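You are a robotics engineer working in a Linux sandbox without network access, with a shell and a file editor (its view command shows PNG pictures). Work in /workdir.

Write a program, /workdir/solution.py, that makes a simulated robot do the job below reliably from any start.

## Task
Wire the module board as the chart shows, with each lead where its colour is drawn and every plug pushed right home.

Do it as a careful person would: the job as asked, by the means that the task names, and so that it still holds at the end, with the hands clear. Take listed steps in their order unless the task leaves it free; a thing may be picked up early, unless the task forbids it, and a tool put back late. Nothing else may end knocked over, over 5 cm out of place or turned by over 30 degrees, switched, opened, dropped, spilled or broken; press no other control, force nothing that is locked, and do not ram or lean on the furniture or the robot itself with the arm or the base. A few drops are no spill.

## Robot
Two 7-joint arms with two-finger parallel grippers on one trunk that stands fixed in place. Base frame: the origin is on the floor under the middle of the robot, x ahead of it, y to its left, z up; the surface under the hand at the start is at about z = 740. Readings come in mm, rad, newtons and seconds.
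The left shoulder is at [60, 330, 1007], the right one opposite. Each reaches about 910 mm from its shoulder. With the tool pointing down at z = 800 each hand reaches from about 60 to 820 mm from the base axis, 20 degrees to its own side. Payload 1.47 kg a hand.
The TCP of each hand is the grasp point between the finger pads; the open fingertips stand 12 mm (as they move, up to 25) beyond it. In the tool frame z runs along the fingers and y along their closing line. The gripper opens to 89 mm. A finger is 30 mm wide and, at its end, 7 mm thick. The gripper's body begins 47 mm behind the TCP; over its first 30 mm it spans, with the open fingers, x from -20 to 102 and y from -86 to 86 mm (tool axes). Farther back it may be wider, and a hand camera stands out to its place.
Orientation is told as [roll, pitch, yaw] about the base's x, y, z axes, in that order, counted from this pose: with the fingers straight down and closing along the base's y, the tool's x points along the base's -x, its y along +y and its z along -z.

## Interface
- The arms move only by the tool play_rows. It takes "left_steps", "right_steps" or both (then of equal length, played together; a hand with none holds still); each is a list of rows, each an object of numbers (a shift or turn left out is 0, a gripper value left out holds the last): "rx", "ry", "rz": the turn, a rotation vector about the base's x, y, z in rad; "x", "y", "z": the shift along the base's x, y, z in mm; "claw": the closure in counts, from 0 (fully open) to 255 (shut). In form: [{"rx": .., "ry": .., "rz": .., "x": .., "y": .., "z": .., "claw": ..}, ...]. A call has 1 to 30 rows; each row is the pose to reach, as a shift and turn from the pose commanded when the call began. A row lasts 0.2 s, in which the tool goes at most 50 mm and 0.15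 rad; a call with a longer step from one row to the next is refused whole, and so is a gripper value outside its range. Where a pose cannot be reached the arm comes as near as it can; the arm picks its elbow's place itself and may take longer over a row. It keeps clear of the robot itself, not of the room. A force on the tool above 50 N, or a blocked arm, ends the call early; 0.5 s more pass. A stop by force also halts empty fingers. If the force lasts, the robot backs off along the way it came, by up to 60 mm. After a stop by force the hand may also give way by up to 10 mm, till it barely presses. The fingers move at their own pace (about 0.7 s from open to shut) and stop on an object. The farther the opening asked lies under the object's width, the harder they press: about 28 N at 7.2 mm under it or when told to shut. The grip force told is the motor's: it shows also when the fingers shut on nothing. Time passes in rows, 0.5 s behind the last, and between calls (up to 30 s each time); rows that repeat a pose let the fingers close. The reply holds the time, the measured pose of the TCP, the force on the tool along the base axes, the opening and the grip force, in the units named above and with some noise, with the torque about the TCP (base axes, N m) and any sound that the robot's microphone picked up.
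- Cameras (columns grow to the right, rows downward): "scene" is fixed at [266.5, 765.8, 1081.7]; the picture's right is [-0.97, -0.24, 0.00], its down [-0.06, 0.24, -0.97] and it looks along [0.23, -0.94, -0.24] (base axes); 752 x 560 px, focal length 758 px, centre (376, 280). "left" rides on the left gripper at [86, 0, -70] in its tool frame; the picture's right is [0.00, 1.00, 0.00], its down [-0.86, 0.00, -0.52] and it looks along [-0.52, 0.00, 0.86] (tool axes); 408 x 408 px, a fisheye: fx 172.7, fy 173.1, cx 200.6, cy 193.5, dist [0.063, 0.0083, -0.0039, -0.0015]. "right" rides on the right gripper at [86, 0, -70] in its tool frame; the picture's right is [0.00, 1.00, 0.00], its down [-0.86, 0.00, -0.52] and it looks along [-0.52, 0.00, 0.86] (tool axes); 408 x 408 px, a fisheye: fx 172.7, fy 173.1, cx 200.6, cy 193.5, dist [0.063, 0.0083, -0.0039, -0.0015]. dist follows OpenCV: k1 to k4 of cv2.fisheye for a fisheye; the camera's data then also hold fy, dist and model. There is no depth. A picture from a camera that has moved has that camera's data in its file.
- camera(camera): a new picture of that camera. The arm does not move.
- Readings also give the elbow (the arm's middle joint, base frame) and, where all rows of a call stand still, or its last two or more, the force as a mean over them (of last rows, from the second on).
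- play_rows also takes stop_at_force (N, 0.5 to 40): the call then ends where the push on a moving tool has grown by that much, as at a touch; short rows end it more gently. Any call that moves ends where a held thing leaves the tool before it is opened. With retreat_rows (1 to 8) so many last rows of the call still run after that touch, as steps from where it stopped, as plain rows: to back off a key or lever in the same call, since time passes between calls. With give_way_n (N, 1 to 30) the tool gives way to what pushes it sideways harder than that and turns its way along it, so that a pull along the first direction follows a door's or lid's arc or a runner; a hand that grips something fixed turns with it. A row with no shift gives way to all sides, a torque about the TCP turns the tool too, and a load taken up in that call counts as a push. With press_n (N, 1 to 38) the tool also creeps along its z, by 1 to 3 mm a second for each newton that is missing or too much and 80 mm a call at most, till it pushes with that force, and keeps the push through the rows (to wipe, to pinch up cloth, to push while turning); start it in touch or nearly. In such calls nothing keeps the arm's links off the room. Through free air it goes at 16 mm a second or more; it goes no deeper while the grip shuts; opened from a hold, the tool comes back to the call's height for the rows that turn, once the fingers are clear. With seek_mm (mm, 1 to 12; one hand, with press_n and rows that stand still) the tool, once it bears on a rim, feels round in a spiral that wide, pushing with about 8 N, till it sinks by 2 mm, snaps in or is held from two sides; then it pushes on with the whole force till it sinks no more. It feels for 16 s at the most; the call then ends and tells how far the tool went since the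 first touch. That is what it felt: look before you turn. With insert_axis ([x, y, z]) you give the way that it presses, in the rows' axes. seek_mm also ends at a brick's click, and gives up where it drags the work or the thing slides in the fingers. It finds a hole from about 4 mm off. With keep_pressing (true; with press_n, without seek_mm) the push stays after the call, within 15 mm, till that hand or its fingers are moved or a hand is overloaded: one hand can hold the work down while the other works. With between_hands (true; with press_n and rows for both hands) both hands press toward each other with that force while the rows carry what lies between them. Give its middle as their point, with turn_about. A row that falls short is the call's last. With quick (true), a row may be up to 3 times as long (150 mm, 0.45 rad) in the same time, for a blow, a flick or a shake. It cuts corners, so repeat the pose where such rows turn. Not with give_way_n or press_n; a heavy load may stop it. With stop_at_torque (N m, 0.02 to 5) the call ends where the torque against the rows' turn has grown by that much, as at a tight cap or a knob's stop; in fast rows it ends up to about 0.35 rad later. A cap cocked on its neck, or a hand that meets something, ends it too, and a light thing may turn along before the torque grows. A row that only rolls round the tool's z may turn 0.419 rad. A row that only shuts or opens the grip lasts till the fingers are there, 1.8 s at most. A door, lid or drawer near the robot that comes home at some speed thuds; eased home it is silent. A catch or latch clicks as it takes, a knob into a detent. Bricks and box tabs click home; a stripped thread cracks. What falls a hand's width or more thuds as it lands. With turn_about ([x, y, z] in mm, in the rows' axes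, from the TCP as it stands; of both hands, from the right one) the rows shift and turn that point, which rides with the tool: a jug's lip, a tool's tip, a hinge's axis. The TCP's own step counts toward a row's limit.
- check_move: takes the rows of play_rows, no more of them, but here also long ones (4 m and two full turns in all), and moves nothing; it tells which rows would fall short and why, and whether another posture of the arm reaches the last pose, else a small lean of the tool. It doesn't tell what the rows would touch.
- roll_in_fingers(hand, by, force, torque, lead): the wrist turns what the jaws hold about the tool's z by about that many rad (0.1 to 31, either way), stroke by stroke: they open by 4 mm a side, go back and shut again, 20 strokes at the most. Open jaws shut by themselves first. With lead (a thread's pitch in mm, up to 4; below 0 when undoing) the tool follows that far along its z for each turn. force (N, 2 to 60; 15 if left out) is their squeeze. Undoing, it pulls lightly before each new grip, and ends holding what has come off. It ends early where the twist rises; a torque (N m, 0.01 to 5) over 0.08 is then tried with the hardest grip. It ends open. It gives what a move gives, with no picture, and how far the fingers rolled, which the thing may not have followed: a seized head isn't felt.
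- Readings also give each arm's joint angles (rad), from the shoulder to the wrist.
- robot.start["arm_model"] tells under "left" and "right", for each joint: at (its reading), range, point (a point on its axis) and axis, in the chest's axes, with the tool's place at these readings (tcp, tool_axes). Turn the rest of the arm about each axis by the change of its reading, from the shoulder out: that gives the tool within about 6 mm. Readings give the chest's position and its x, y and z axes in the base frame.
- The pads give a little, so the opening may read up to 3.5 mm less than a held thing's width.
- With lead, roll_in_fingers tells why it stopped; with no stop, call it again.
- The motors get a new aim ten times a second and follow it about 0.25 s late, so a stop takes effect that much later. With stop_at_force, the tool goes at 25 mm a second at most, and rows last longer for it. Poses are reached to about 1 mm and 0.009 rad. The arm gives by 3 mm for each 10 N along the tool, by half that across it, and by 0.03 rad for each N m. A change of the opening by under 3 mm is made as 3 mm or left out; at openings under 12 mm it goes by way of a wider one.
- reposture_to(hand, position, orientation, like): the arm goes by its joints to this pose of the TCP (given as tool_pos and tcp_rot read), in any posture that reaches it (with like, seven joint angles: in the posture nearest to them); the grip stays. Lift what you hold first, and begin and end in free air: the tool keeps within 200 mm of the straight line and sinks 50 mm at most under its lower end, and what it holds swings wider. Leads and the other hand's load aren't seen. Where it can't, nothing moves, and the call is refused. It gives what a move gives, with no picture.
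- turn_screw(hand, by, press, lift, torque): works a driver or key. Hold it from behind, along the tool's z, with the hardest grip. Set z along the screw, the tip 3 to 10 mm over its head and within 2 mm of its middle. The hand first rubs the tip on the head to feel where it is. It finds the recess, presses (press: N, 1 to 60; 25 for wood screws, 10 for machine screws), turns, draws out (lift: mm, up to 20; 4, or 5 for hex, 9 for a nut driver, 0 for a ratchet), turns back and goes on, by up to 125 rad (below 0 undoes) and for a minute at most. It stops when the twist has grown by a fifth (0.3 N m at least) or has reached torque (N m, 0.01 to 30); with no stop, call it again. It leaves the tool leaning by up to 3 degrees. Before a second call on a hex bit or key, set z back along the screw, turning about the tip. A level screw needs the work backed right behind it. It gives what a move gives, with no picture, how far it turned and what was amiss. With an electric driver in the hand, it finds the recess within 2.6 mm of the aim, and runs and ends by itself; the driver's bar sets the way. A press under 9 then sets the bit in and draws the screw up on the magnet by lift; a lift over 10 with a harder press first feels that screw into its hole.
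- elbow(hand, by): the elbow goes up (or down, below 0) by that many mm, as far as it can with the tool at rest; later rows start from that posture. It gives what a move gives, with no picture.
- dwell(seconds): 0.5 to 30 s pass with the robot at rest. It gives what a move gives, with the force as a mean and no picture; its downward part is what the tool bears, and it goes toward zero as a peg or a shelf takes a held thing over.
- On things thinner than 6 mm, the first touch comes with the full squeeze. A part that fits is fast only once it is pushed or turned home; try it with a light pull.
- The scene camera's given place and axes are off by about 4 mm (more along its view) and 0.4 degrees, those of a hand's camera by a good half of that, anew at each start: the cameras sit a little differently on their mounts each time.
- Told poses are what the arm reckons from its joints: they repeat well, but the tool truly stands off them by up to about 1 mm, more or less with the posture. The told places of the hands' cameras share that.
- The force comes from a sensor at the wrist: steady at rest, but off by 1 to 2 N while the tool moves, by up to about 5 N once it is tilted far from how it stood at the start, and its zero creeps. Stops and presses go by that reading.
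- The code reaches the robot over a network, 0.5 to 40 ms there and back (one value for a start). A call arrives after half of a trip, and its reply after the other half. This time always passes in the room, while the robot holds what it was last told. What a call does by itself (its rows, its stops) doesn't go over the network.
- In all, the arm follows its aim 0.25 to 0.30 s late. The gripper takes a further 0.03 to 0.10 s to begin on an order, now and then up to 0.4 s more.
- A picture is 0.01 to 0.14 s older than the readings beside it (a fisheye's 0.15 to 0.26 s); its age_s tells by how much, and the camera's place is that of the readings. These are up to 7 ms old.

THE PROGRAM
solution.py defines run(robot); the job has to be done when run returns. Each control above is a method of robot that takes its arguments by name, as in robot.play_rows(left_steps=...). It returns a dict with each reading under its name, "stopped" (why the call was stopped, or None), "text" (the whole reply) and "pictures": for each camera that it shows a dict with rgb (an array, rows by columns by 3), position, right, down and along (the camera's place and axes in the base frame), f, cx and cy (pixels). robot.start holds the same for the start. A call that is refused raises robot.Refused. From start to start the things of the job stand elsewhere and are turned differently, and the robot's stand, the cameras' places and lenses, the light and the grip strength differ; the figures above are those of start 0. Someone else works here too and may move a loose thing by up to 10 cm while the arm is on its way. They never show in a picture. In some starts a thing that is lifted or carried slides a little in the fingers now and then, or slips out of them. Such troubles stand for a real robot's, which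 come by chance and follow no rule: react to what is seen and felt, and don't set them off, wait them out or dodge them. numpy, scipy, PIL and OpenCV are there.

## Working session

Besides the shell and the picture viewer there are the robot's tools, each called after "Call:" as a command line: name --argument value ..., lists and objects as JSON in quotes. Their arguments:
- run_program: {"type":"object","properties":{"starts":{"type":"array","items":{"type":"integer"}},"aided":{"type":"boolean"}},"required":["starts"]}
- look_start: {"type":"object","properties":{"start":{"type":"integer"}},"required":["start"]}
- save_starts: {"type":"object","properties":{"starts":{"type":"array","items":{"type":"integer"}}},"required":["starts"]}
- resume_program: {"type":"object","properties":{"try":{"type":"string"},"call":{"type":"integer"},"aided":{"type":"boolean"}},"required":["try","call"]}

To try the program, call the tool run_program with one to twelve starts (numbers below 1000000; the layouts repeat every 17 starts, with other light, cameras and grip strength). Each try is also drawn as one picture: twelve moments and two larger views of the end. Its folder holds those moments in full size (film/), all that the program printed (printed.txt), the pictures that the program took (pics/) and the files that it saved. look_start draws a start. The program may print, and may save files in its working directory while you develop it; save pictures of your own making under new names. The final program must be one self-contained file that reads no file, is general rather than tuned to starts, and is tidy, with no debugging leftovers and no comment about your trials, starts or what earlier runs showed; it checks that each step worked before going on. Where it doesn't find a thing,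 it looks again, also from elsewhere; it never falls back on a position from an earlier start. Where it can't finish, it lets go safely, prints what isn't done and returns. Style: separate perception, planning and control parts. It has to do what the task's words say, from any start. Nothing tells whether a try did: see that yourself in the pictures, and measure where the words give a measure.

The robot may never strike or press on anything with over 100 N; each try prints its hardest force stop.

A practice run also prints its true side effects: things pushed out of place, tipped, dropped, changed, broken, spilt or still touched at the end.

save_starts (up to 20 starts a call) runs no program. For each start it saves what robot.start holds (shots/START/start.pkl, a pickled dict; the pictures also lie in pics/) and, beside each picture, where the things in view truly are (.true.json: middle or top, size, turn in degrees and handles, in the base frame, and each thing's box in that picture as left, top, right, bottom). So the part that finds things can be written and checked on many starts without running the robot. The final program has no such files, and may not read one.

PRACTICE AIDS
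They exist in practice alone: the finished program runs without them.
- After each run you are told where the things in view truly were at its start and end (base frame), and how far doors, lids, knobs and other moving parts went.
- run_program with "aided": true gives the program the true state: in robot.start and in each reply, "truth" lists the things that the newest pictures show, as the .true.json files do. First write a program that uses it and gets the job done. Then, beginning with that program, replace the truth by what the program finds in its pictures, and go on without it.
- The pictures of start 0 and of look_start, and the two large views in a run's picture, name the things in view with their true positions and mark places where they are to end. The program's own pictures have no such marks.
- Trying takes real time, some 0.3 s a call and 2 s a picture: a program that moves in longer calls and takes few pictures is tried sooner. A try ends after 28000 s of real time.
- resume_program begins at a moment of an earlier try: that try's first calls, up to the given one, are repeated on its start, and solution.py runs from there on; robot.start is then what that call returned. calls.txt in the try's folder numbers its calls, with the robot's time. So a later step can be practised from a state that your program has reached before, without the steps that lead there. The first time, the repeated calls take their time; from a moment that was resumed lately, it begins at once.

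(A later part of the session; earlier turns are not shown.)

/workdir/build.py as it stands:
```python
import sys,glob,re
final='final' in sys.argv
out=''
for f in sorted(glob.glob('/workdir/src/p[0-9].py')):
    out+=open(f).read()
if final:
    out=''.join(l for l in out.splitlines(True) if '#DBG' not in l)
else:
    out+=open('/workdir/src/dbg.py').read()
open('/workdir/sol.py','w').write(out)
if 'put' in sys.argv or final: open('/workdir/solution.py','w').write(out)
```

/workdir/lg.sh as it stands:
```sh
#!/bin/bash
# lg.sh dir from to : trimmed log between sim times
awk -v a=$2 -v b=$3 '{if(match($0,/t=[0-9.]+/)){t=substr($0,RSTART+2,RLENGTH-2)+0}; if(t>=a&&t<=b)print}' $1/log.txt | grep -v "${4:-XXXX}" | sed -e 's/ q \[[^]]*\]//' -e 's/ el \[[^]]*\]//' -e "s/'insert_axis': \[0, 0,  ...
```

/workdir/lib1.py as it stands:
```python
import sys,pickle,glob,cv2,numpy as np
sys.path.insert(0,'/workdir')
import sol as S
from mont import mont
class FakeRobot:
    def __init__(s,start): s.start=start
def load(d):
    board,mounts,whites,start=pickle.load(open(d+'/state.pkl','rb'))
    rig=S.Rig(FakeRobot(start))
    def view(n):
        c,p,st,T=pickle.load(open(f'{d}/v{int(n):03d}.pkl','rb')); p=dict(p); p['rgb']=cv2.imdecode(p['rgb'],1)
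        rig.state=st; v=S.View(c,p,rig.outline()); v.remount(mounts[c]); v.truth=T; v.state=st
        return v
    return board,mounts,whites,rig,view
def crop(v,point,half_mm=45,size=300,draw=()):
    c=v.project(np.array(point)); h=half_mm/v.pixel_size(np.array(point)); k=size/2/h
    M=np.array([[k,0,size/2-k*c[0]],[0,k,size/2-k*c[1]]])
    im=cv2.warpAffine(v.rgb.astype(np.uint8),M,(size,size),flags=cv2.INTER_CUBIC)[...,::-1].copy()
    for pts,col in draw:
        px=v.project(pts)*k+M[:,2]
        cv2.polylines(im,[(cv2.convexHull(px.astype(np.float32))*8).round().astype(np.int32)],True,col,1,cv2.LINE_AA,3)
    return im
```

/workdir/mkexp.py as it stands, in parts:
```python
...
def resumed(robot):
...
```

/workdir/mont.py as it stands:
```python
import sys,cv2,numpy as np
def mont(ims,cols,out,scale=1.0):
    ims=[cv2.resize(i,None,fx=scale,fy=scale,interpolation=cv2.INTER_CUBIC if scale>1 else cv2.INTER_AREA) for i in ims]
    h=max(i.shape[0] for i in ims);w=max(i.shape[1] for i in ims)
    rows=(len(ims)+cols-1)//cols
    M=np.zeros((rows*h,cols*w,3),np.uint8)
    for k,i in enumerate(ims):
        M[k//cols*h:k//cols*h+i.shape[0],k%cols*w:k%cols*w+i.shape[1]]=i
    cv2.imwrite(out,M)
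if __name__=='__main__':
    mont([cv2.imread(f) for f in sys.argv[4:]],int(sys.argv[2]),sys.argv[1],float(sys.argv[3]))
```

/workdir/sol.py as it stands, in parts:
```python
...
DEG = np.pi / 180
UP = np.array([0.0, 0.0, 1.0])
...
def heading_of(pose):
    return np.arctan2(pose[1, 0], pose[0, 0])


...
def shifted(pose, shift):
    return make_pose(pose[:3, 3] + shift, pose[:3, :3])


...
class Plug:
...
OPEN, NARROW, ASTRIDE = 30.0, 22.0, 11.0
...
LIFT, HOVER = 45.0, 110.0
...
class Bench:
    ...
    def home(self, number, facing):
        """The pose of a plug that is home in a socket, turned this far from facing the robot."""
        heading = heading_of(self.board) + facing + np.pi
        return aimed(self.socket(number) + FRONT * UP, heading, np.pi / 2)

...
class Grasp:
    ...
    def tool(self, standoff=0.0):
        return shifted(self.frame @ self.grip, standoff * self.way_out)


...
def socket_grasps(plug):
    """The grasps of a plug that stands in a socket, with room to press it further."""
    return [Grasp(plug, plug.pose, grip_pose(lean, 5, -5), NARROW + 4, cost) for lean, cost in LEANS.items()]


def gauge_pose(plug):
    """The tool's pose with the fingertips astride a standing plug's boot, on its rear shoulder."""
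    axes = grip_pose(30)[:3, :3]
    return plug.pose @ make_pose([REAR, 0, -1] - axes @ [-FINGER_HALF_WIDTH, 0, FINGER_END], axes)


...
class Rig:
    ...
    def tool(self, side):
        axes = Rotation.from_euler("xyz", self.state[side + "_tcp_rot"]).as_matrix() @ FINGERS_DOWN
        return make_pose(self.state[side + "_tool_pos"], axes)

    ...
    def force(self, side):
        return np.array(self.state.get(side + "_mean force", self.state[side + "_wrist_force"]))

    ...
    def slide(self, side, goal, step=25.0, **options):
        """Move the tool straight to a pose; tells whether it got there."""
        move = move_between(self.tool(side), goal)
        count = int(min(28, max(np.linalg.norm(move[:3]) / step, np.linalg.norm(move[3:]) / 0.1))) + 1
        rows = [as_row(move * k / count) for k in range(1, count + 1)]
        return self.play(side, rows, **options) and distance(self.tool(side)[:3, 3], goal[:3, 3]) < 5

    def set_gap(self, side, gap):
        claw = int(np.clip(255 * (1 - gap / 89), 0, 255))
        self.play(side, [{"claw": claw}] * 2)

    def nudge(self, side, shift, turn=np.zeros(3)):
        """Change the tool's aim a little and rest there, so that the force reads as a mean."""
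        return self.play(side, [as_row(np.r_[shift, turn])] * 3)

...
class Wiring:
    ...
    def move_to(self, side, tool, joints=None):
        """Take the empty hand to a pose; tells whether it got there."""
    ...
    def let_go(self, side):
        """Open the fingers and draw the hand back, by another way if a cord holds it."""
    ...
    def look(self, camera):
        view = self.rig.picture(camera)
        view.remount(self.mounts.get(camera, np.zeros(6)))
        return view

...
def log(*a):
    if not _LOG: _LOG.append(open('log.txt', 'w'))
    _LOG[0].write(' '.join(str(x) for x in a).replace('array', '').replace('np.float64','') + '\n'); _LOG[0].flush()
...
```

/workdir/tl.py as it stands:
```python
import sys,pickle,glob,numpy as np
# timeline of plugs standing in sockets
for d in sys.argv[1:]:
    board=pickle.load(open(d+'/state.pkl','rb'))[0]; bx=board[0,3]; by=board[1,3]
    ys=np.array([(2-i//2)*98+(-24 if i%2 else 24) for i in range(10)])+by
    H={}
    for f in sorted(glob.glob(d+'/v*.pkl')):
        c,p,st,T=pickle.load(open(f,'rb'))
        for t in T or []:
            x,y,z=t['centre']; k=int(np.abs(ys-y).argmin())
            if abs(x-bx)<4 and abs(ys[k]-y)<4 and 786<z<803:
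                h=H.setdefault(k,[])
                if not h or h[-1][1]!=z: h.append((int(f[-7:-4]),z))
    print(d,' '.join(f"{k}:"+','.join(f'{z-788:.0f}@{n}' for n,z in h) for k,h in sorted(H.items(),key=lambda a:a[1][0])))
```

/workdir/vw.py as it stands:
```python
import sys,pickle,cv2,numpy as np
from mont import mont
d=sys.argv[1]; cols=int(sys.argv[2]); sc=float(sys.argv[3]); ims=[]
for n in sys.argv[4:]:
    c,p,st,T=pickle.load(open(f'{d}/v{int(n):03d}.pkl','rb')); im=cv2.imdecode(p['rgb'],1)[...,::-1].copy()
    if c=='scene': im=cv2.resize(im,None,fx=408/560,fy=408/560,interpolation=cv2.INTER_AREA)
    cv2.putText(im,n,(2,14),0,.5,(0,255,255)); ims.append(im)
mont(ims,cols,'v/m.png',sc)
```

View /workdir/v/m.png

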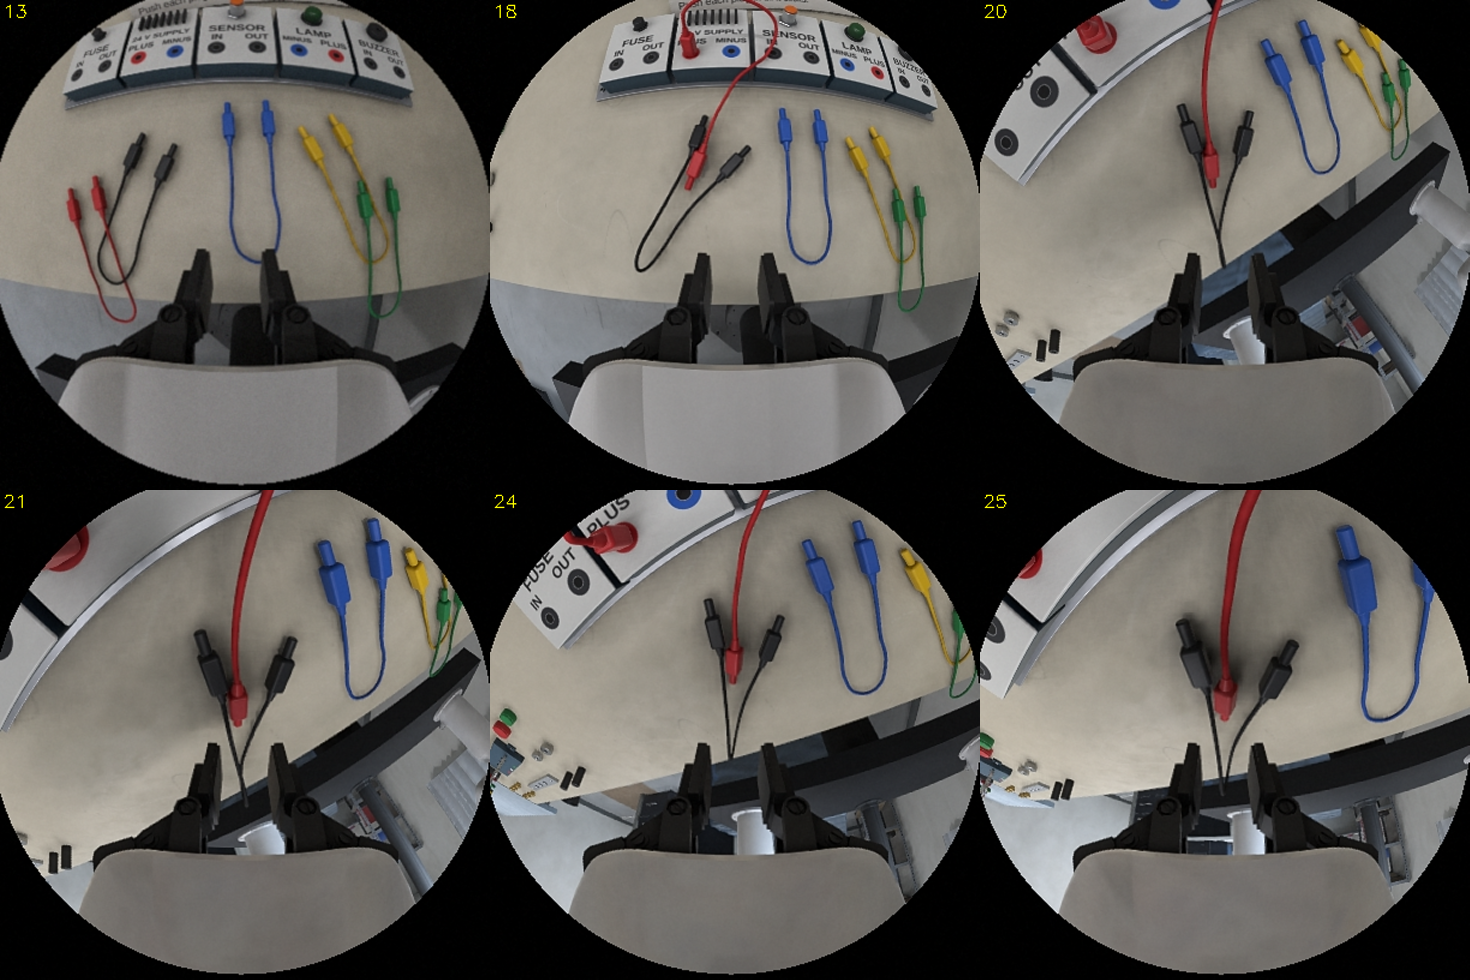

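```bash
cd /workdir && cat mkexp.py; cat x5.py | head -40; ./lg.sh runs/025_start10 822 860 "swing\|PIC" | tail -22; grep -n "" runs/025_start10/calls.txt | awk -F'[ \t]+' '{print}' | sed -n '1,3p'; grep -n " 84[0-9]\.\| 85[0-9]\." runs/025_start10/calls.txt | cut -c1-120
```

```text
import sys,subprocess,pickle
# mkexp.py rundir body.py : solution.py = library + embedded state + experiment body
subprocess.run(['python3','build.py'])
st=open(sys.argv[1]+'/state.pkl','rb').read()
src=open('sol.py').read()+'\nSTATE=pickle.loads(%r)\n'%st+'''
def resumed(robot):
    board,mounts,whites,start=STATE
    now=robot.start
    class P:
        Refused=robot.Refused
        def __getattr__(s,k): return getattr(robot,k)
    p=P(); p.start=start
    w=Wiring(p); w.rig.state=now if 'time' in now and 'left_tool_pos' in now else robot.dwell(seconds=0.5)
    w.bench=Bench(board,('red','yellow','red','blue','yellow','green','blue','black','green','black')); w.mounts=mounts; w.whites=whites
    return w
'''+open(sys.argv[2]).read()+'''
_exp=run
def run(robot):
    try: _exp(robot)
    except Exception: log(traceback.format_exc()); print('CRASH',traceback.format_exc()[-400:])
'''
open('solution.py','w').write(src)
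def gauge_pose(plug):
    axes = grip_pose(30)[:3, :3]
    return plug.pose @ make_pose([REAR, 0, -1] - axes @ [-FINGER_HALF_WIDTH, 0, FINGER_END], axes)
def run(robot):
    w=resumed(robot); rig=w.rig; b=w.bench
    for n,f in enumerate(FAC): b.seated[n]=Plug(b.wiring[n],b.home(n,f*DEG))
    n=N
    plug=b.seated[n]; side='left' if plug.middle[1]>0 else 'right'
    w.work_with(side); g=socket_grasps(plug)[0]; top=gauge_pose(plug)
    w.move_to(side,g.tool(LIFT+15))
    def gauge():
        rig.set_gap(side,26)
        rig.slide(side,shifted(top,9*UP)); rig.set_gap(side,11)
        rig.slide(side,shifted(top,-16*UP),step=2,stop_at_force=15)
        p=rig.tool(side)[2,3]-top[2,3]; log('X gauge',p,rig.gap(side),rig.sounds)
        rig.slide(side,shifted(top,6*UP)); rig.set_gap(side,26); return p
    w.look('scene'); w.look(side)
    for k in range(3):
        p=gauge()
        if p<1.2: break
        rig.slide(side,g.tool(),step=5,stop_at_force=10); rig.rest(); idle=rig.force(side); rig.set_gap(side,0)
        rig.loosen(side,idle)
        rig.slide(side,shifted(g.tool(),(NOSE_LENGTH+3)*UP),step=4,stop_at_force=25)
        rig.slide(side,shifted(g.tool(),[9,0,NOSE_LENGTH+3]),step=4,stop_at_force=10)
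        w.look('scene')
        a=np.r_[0,0,0,np.linspace(0,3*np.pi,25)]
        rig.play(side,[as_row([9*np.cos(t)-9,9*np.sin(t),0,0,0,0]) for t in a],press_n=4,insert_axis=[0,0,-1])
        w.look('scene')
        rig.slide(side,shifted(rig.tool(side),3*UP))
        tip=rig.tool(side)[2,3]
        over=g.tool(); over[2,3]=tip
        rig.slide(side,over,step=4,stop_at_force=6)
        found=rig.seek(side); latched=rig.push(side,b.socket(n),idle,False,lean=1.5); log('X found',found,latched)
    w.let_go(side); w.look('scene'); w.look(side)
FAC=[-30,30,15,30,0,0,0,0,30,0]; N=0
 t=825.7 r rows3 [681.4 -321.6 816.3] F [0.15 3.2 1.99] g14.1 
 t=826.8 r rows3 [681.4 -320.7 816.3] F [0.12 -3.3 2.5] g14.1 
 t=828.0 r rows3 [681.4 -321.1 816.3] F [0.14 -0.64 2.08] g14.1 
 t=829.2 r rows3 [682.3 -320.9 816.1] F [-4.14 -0.55 6.97] g14.1 
 t=830.4 r rows3 [682.2 -320.8 816.1] F [-5.4 -0.99 11.5] g14.1 
 t=831.5 r rows3 [682.2 -320.5 815.2] F [-5.46 -0.66 15.47] g14.1 
 t=832.7 r rows3 [682.2 -321. 815.] F [-4.95 -0.42 18.05] g14.1 
 t=833.9 r rows3 [682.9 -320.8 814.] F [-3.04 -0.7 18.11] g14.1 
 t=835.0 r rows3 [684.2 -320.4 809.9] F [0.99 -0.51 13.44] g14.1 heard: snap
 t=836.6 r rows5 [684.2 -320.3 809.9] F [-0.8 -0.64 3.27] g14.1 
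PRESSED True True [-1. -0.1 3.3]
 t=837.8 r rows2 [684.1 -320.3 809.1] F [-0.75 -0.7 1.57] g19.8 
 t=839.7 r rows2 [690.9 -320.4 841.2] F [-0.4 -0.5 0.9] g19.8 {'stop_at_force': 6} 
 t=841.3 r rows2 [690.9 -320.2 840.9] F [-0.45 -0.37 0.93] g10.9 
 t=844.3 r rows13 [691.9 -320.5 831.7] F [-0.8 -1.2 3.7] g10.2 {'stop_at_force': 15.0} STOP force
 t=845.4 r rows3 [691.4 -320.3 832.1] F [-0.76 -0.2 -0.82] g14.1 
 TAMPED -0.4 14.1
 t=846.6 r rows2 [691.2 -319.9 834.9] F [-0.47 -0.41 -0.08] g30.1 
 t=850.7 r rows4 [621.3 -320.5 889.5] F [-0.1 -0.8 1.8] g30.1 {'stop_at_force': 3.5} 
SEAT 0 red -0.4 0.71
SEAT 1 yellow 1.1 0.76
SEAT 2 red 0.2 0.74
1:1 1.4 s play_rows
2:2 3.0 s play_rows
3:3 4.0 s dwell
545:545 841.3 s play_rows
546:546 844.3 s play_rows
547:547 845.4 s play_rows
548:548 846.6 s play_rows
549:549 850.7 s play_rows
550:550 852.6 s reposture_to
551:551 854.5 s reposture_to
552:552 856.3 s reposture_to
553:553 858.1 s reposture_to
554:554 859.2 s reposture_to
```

```bash
cd /workdir && cat > x7.py <<'EOF'
def run(robot):
    w=resumed(robot); rig=w.rig; b=w.bench; side='right'
    for n,f in enumerate([1,1,1,1,1,1,1,-14,1,1]): b.seated[n]=Plug(b.wiring[n],b.home(n,f*DEG-heading_of(b.board)))
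    for n in (9,8):
        plug=b.seated[n]; top=gauge_pose(plug)
        if n!=9:
            w.let_go(side); w.move_to(side,socket_grasps(plug)[0].tool(LIFT+15)); rig.set_gap(side,NARROW)
        rig.slide(side,shifted(top,9*UP))
        for gap in (9,11):
            rig.set_gap(side,gap)
            for f,step in ((3,1),(6,1),(10,1)):
                out=[]
                for dy in (0,-1.2,1.2):
                    rig.slide(side,shifted(top,[0,dy,7]))
                    rig.slide(side,shifted(top,[0,dy,-8]),step=step,stop_at_force=f)
                    out.append('%.1f g%.1f F%.1f'%(rig.tool(side)[2,3]-top[2,3],rig.gap(side),rig.force(side)[2]))
                    rig.nudge(side,4*UP); out[-1]+=' (%.1f g%.1f)'%(rig.tool(side)[2,3]-top[2,3],rig.gap(side))
                log('X',n,gap,f,' | '.join(out))
    w.let_go(side); w.look('scene')
EOF
python3 mkexp.py runs/025_start10 x7.py; sed -n 540,545p runs/025_start10/calls.txt
```

```text
540 833.9 s play_rows
541 835.0 s play_rows
542 836.6 s play_rows
543 837.8 s play_rows
544 839.7 s play_rows
545 841.3 s play_rows
```

Call:
resume_program --try "025_start10" --call 544 --aided true

```text
start 10: the program ran to its end; ended at 1046 s after 121 calls; force stops 0; side effects: none; picture: runs/026_start10/film.png
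truly, at the start (base frame, mm): red lead middle [473.0, 167.0, 743.0]; red plug middle [573.0, 144.0, 747.0], turned -115.0 degrees; red plug middle [554.0, 103.0, 747.0], turned -115.0 degrees; yellow lead middle [476.0, -155.0, 743.0]; yellow plug middle [576.0, -180.0, 747.0], turned -116.0 degrees; yellow plug middle [556.0, -219.0, 747.0], turned -117.0 degrees; green lead middle [456.0, -314.0, 743.0]; green plug middle [557.0, -296.0, 747.0], turned -93.0 degrees; green plug middle [555.0, -342.0, 747.0], turned -93.0 degrees; black lead middle [478.0, -18.0, 743.0]; black plug middle [565.0, 36.0, 747.0], turned -70.0 degrees; black plug middle [581.0, -7.0, 747.0], turned -72.0 degrees; blue lead middle [505.0, -57.0, 745.0]; blue plug middle [613.0, -66.0, 747.0], turned -102.0 degrees; blue plug middle [588.0, -111.0, 747.0], turned -108.0 degrees; spacer pillar middle [497.0, 425.0, 762.0], turned -90.0 degrees
truly, at the end (base frame, mm): red lead middle [711.0, 101.0, 813.0]; red plug middle [702.0, 120.0, 788.0], turned 92.0 degrees; red plug middle [702.0, 22.0, 788.0], turned 3.0 degrees; yellow lead middle [744.0, -14.0, 836.0]; yellow plug middle [702.0, -76.0, 788.0], turned 90.0 degrees; yellow plug middle [702.0, 72.0, 788.0], turned 1.0 degrees; green lead middle [750.0, -196.0, 851.0]; green plug middle [702.0, -272.0, 788.0], turned 94.0 degrees; green plug middle [702.0, -124.0, 788.0], turned 88.0 degrees; black lead middle [778.0, -247.0, 829.0]; black plug middle [721.0, -322.0, 786.0], turned 134.0 degrees; black plug middle [702.0, -222.0, 788.0], turned 76.0 degrees; blue lead middle [702.0, -120.0, 811.0]; blue plug middle [702.0, -26.0, 788.0], turned -180.0 degrees; blue plug middle [702.0, -174.0, 788.0], turned 89.0 degrees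; spacer pillar middle [497.0, 425.0, 762.0], turned -90.0 degrees
```

```bash
cd /workdir && grep "^X" runs/026_start10/log.txt; ./lg.sh runs/026_start10 0 880 "swing\|PIC" | head -30; python3 tl.py runs/026_start10
```

```text
X 9 9 3 0.5 g8.3 F1.8 (4.0 g8.0) | 0.3 g8.3 F2.0 (4.5 g8.0) | 0.4 g8.3 F1.7 (4.6 g8.0)
X 9 9 6 0.1 g8.0 F2.3 (3.6 g8.0) | 0.3 g8.3 F2.0 (4.1 g8.0) | 0.2 g8.3 F2.3 (4.2 g8.0)
X 9 9 10 0.3 g8.3 F2.7 (3.2 g8.0) | 0.3 g8.3 F1.9 (3.2 g8.3) | 0.2 g8.3 F2.8 (3.7 g8.0)
X 9 11 3 0.1 g11.2 F1.7 (4.1 g11.2) | 0.2 g11.2 F2.1 (4.3 g11.2) | 0.3 g11.2 F2.3 (4.1 g11.2)
X 9 11 6 -0.2 g11.5 F1.7 (3.9 g11.2) | 0.3 g11.2 F2.5 (3.6 g11.2) | 0.2 g11.2 F2.5 (4.0 g11.2)
X 9 11 10 -1.1 g14.1 F0.7 (0.0 g14.1) | 5.6 g14.1 F2.5 (7.3 g14.1) | 7.9 g14.1 F2.5 (14.0 g14.1)
X 8 9 3 0.5 g8.3 F1.4 (4.1 g8.3) | 0.4 g8.3 F2.1 (4.1 g8.3) | 0.4 g8.3 F1.6 (4.1 g8.3)
X 8 9 6 0.3 g8.3 F2.2 (3.4 g8.3) | 0.3 g8.3 F2.0 (3.6 g9.0) | 0.4 g8.3 F2.2 (3.8 g8.3)
X 8 9 10 0.1 g8.3 F3.2 (3.1 g8.3) | 0.2 g8.3 F2.1 (3.6 g8.3) | -0.4 g8.3 F10.2 (-0.2 g8.3)
X 8 11 3 2.5 g8.0 F1.0 (7.0 g11.2) | 0.5 g11.2 F1.7 (4.5 g11.2) | 0.6 g11.2 F1.9 (4.5 g11.2)
X 8 11 6 0.1 g11.2 F1.7 (3.0 g11.2) | 0.0 g11.2 F1.7 (3.5 g11.2) | 0.1 g11.5 F2.0 (3.7 g11.2)
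X 8 11 10 -0.1 g11.5 F2.7 (3.2 g11.2) | 0.3 g11.2 F2.7 (3.3 g11.2) | 0.1 g11.2 F2.8 (2.7 g11.2)
 t=840.5 r rows1 [691.1 -320. 841.1] F [-0.1 -0.3 1.] g19.8 
 t=842.0 r rows2 [691.1 -320. 841.1] F [-0.28 -0.32 0.94] g8.0 
 t=842.8 r rows1 [690.9 -320.1 838.9] F [-0.3 -0.8 1.1] g8.0 
 t=845.5 r rows15 [691.8 -320. 832.6] F [0.1 -0.6 1.8] g8.3 {'stop_at_force': 3} STOP force
 t=846.7 r rows3 [691. -320.7 836.1] F [-0.23 -0.08 0.97] g8.0 
 t=847.4 r rows1 [691.2 -321.1 839.] F [-0.3 -0.5 1.3] g8.0 
 t=850.0 r rows15 [691.8 -320.8 832.4] F [0.2 0.5 2.] g8.3 {'stop_at_force': 3} STOP force
 t=851.1 r rows3 [692.1 -321.5 836.6] F [-0.26 -0.22 1.27] g8.0 
 t=852.1 r rows1 [690.8 -319.2 838.9] F [-0.2 -1.4 1.6] g8.0 
 t=854.8 r rows15 [691.2 -319.4 832.5] F [0.1 -1.1 1.7] g8.3 {'stop_at_force': 3} STOP force
 t=855.9 r rows3 [690.2 -318.4 836.7] F [-0.24 -1.02 0.83] g8.0 
X 9 9 3 0.5 g8.3 F1.8 (4.0 g8.0) | 0.3 g8.3 F2.0 (4.5 g8.0) | 0.4 g8.3 F1.7 (4.6 g8.0)
 t=856.7 r rows1 [691.5 -320. 838.6] F [-0.6 -0.2 0.9] g8.0 
 t=859.9 r rows15 [691.9 -320.3 832.2] F [0.4 0. 2.3] g8.0 {'stop_at_force': 6} STOP force
 t=861.0 r rows3 [691.6 -320.5 835.7] F [-0.42 -0.61 1.11] g8.0 
 t=861.8 r rows1 [691. -321.9 839.2] F [-0.5 -0.8 1.] g8.0 
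 t=865.0 r rows16 [691.8 -320.6 832.4] F [-0.3 -0.6 2.] g8.3 {'stop_at_force': 6} STOP force
 t=866.2 r rows3 [691.4 -321.6 836.2] F [-0.26 -0.48 0.58] g8.0 
 t=866.9 r rows1 [691.6 -318.6 839.1] F [0.1 -0.7 1.5] g8.0 
 t=870.1 r rows16 [691.9 -319.2 832.3] F [-0.6 -0.8 2.3] g8.3 {'stop_at_force': 6} STOP force
 t=871.3 r rows3 [691.1 -319. 836.3] F [-0.34 -0.99 0.94] g8.0 
X 9 9 6 0.1 g8.0 F2.3 (3.6 g8.0) | 0.3 g8.3 F2.0 (4.1 g8.0) | 0.2 g8.3 F2.3 (4.2 g8.0)
 t=872.1 r rows1 [690.7 -320.2 838.7] F [0.1 -0.4 1.] g8.0 
 t=875.9 r rows15 [692.3 -320.1 832.4] F [-0.8 -0.7 2.7] g8.3 {'stop_at_force': 10} STOP force
 t=877.1 r rows3 [691.9 -320.2 835.3] F [-0.36 -0.36 0.88] g8.0 
 t=877.9 r rows1 [691.1 -321.5 839.9] F [0. -0.4 0.8] g8.0 Traceback (most recent call last):
  File "/workdir/tl.py", line 4, in <module>
    board=pickle.load(open(d+'/state.pkl','rb'))[0]; bx=board[0,3]; by=board[1,3]
                      ~~~~^^^^^^^^^^^^^^^^^^^^^
FileNotFoundError: [Errno 2] No such file or directory: 'runs/026_start10/state.pkl'
```

```bash
cd /workdir && for d in runs/019* runs/025* runs/016*; do echo $d $(grep "^SEAT" $d/log.txt | awk '{printf "%s%s:%s/%s ", substr($3,1,3),$2,$4,$5}'); done; python3 vw.py runs/025_start10 4 1.0 66 68 70 72 67 69 71 73
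```

```text
runs/019_start1 red0:4.7/0.78 yel1:7.8/0.52 red2:6.1/0.79 blu3:7.7/0.81 yel4:7.3/0.81 gre5:5.5/0.86 blu6:6.9/0.8 bla7:5.3/0.79 gre8:7.5/0.76 bla9:0.5/0.82
runs/019_start2 red0:7.9/0.8 yel1:7.9/0.73 red2:8.2/0.8 blu3:7.4/0.73 yel4:4.5/0.72 gre5:9.2/0.67 blu6:5.4/0.81 bla7:4.9/0.77 gre8:1.3/0.8 bla9:0.3/0.77
runs/019_start4 red0:-1.9/0.72 yel1:-1.2/0.62 red2:-0.7/0.76 blu3:-2.2/0.79 yel4:0.9/0.8 gre5:1.4/0.72 blu6:1.2/0.73 bla7:1.4/0.68 gre8:-0.1/0.68 bla9:1.9/0.71
runs/019_start5 red0:-0.4/0.76 yel1:0.1/0.76 red2:0.8/0.77 blu3:0.9/0.75 yel4:4.5/0.77 gre5:1.4/0.8 blu6:2.3/0.86 bla7:1.2/0.76 gre8:1.1/0.79 bla9:1.8/0.78
runs/025_start10 red0:-0.4/0.71 yel1:1.1/0.76 red2:0.2/0.74 blu3:0.2/0.74 yel4:0.9/0.73 gre5:0.6/0.75 blu6:0.9/0.79 bla7:5.9/0.79 gre8:1.2/0.77 bla9:6.0/0.86
runs/025_start13 red0:1.5/0.78 yel1:2.0/0.79 red2:0.6/0.78 blu3:-0.9/0.5 yel4:4.5/0.77 gre5:1.2/0.79 blu6:0.7/0.83 bla7:0.8/0.78 gre8:4.8/0.82 bla9:5.8/0.79
runs/025_start2 red0:6.1/0.79 yel1:8.1/0.63 red2:8.2/0.79 blu3:6.5/0.8 yel4:7.9/0.83 gre5:6.8/0.83 blu6:0.8/0.81 bla7:5.8/0.78 gre8:0.3/0.78 bla9:0.4/0.76
runs/025_start4
runs/016_start1
runs/016_start2
runs/016_start3 red0:3.6/0.81 yel1:0.1/0.68 red2:0.4/0.73 blu3:0.9/0.74 yel4:5.8/0.79 gre5:0.9/0.81 blu6:4.4/0.78 bla7:6.5/0.71 gre8:1.6/0.77 bla9:0.9/0.65
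runs/016_start5Traceback (most recent call last):
  File "/workdir/vw.py", line 5, in <module>
    c,p,st,T=pickle.load(open(f'{d}/v{int(n):03d}.pkl','rb')); im=cv2.imdecode(p['rgb'],1)[...,::-1].copy()
                         ~~~~^^^^^^^^^^^^^^^^^^^^^^^^^^^^^^^
FileNotFoundError: [Errno 2] No such file or directory: 'runs/025_start10/v073.pkl'
```

View /workdir/v/m.png

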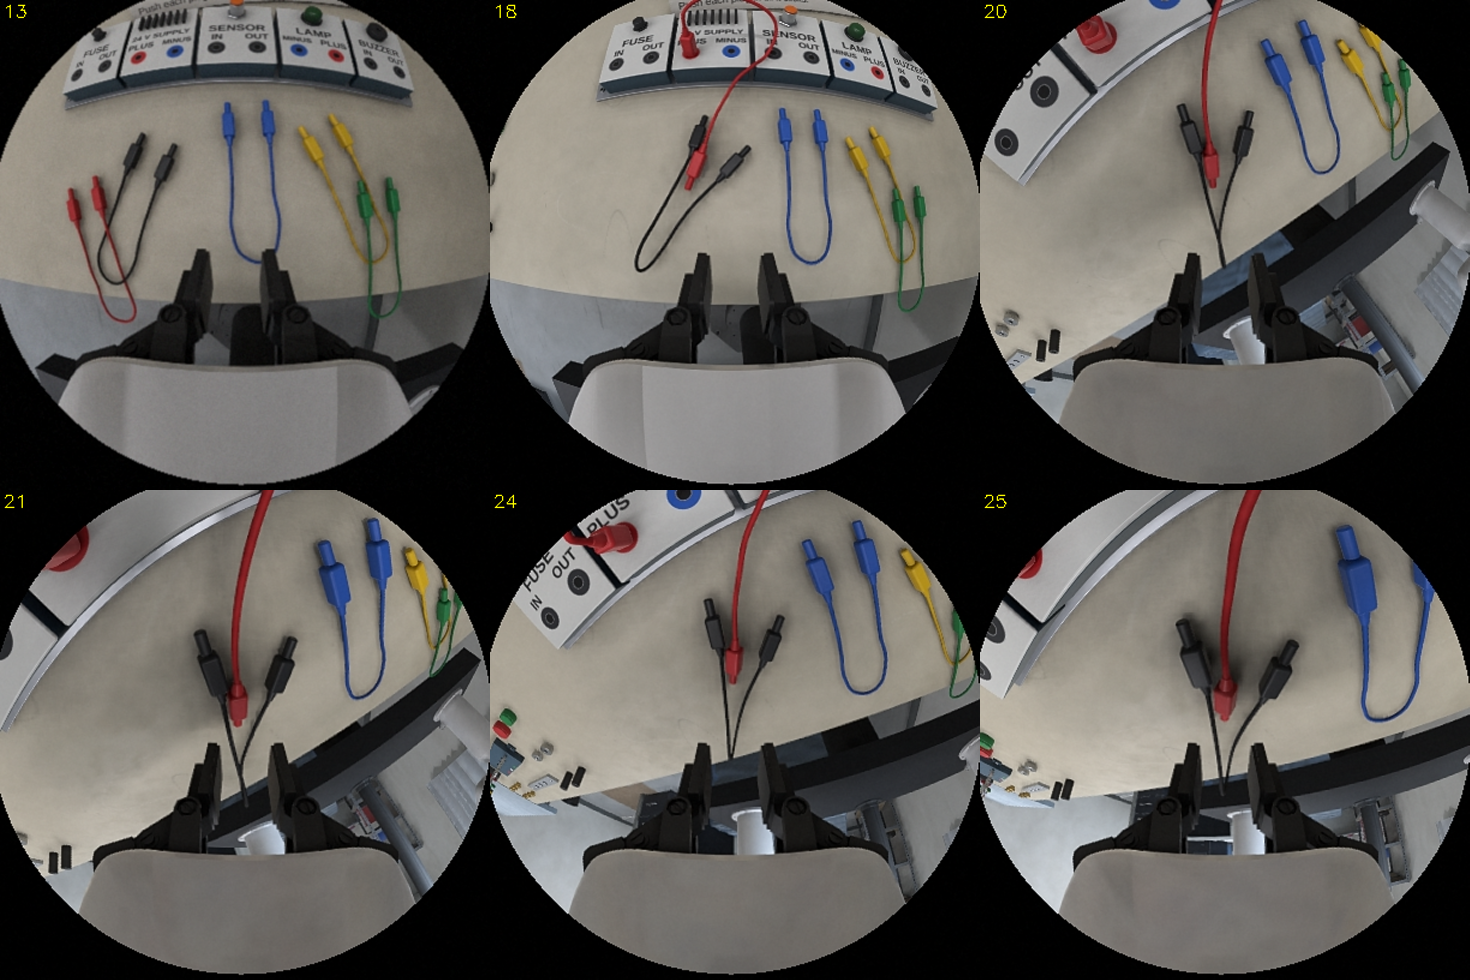

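```bash
cd /workdir && python3 vw.py runs/025_start10 2 1.8 65 67 69 71; cat t11.py
```

```text
# t11.py run pic:socket ... : crops of seated plugs with the home outline
from lib1 import *
ims=[]
for a in sys.argv[1:]:
    d,n,k=a.split(':'); board,mounts,whites,rig,view=load('runs/'+d); b=S.Bench(board); v=view(n); h=b.home(int(k),0)
    ims.append(crop(v,h[:3,3],38,300)); ims.append(crop(v,h[:3,3],38,300,[(S.carried(h,p),(0,255,255)) for p in S.PLUG_PARTS[:3:2]]))
mont(ims,6,'v/m.png',1)
```

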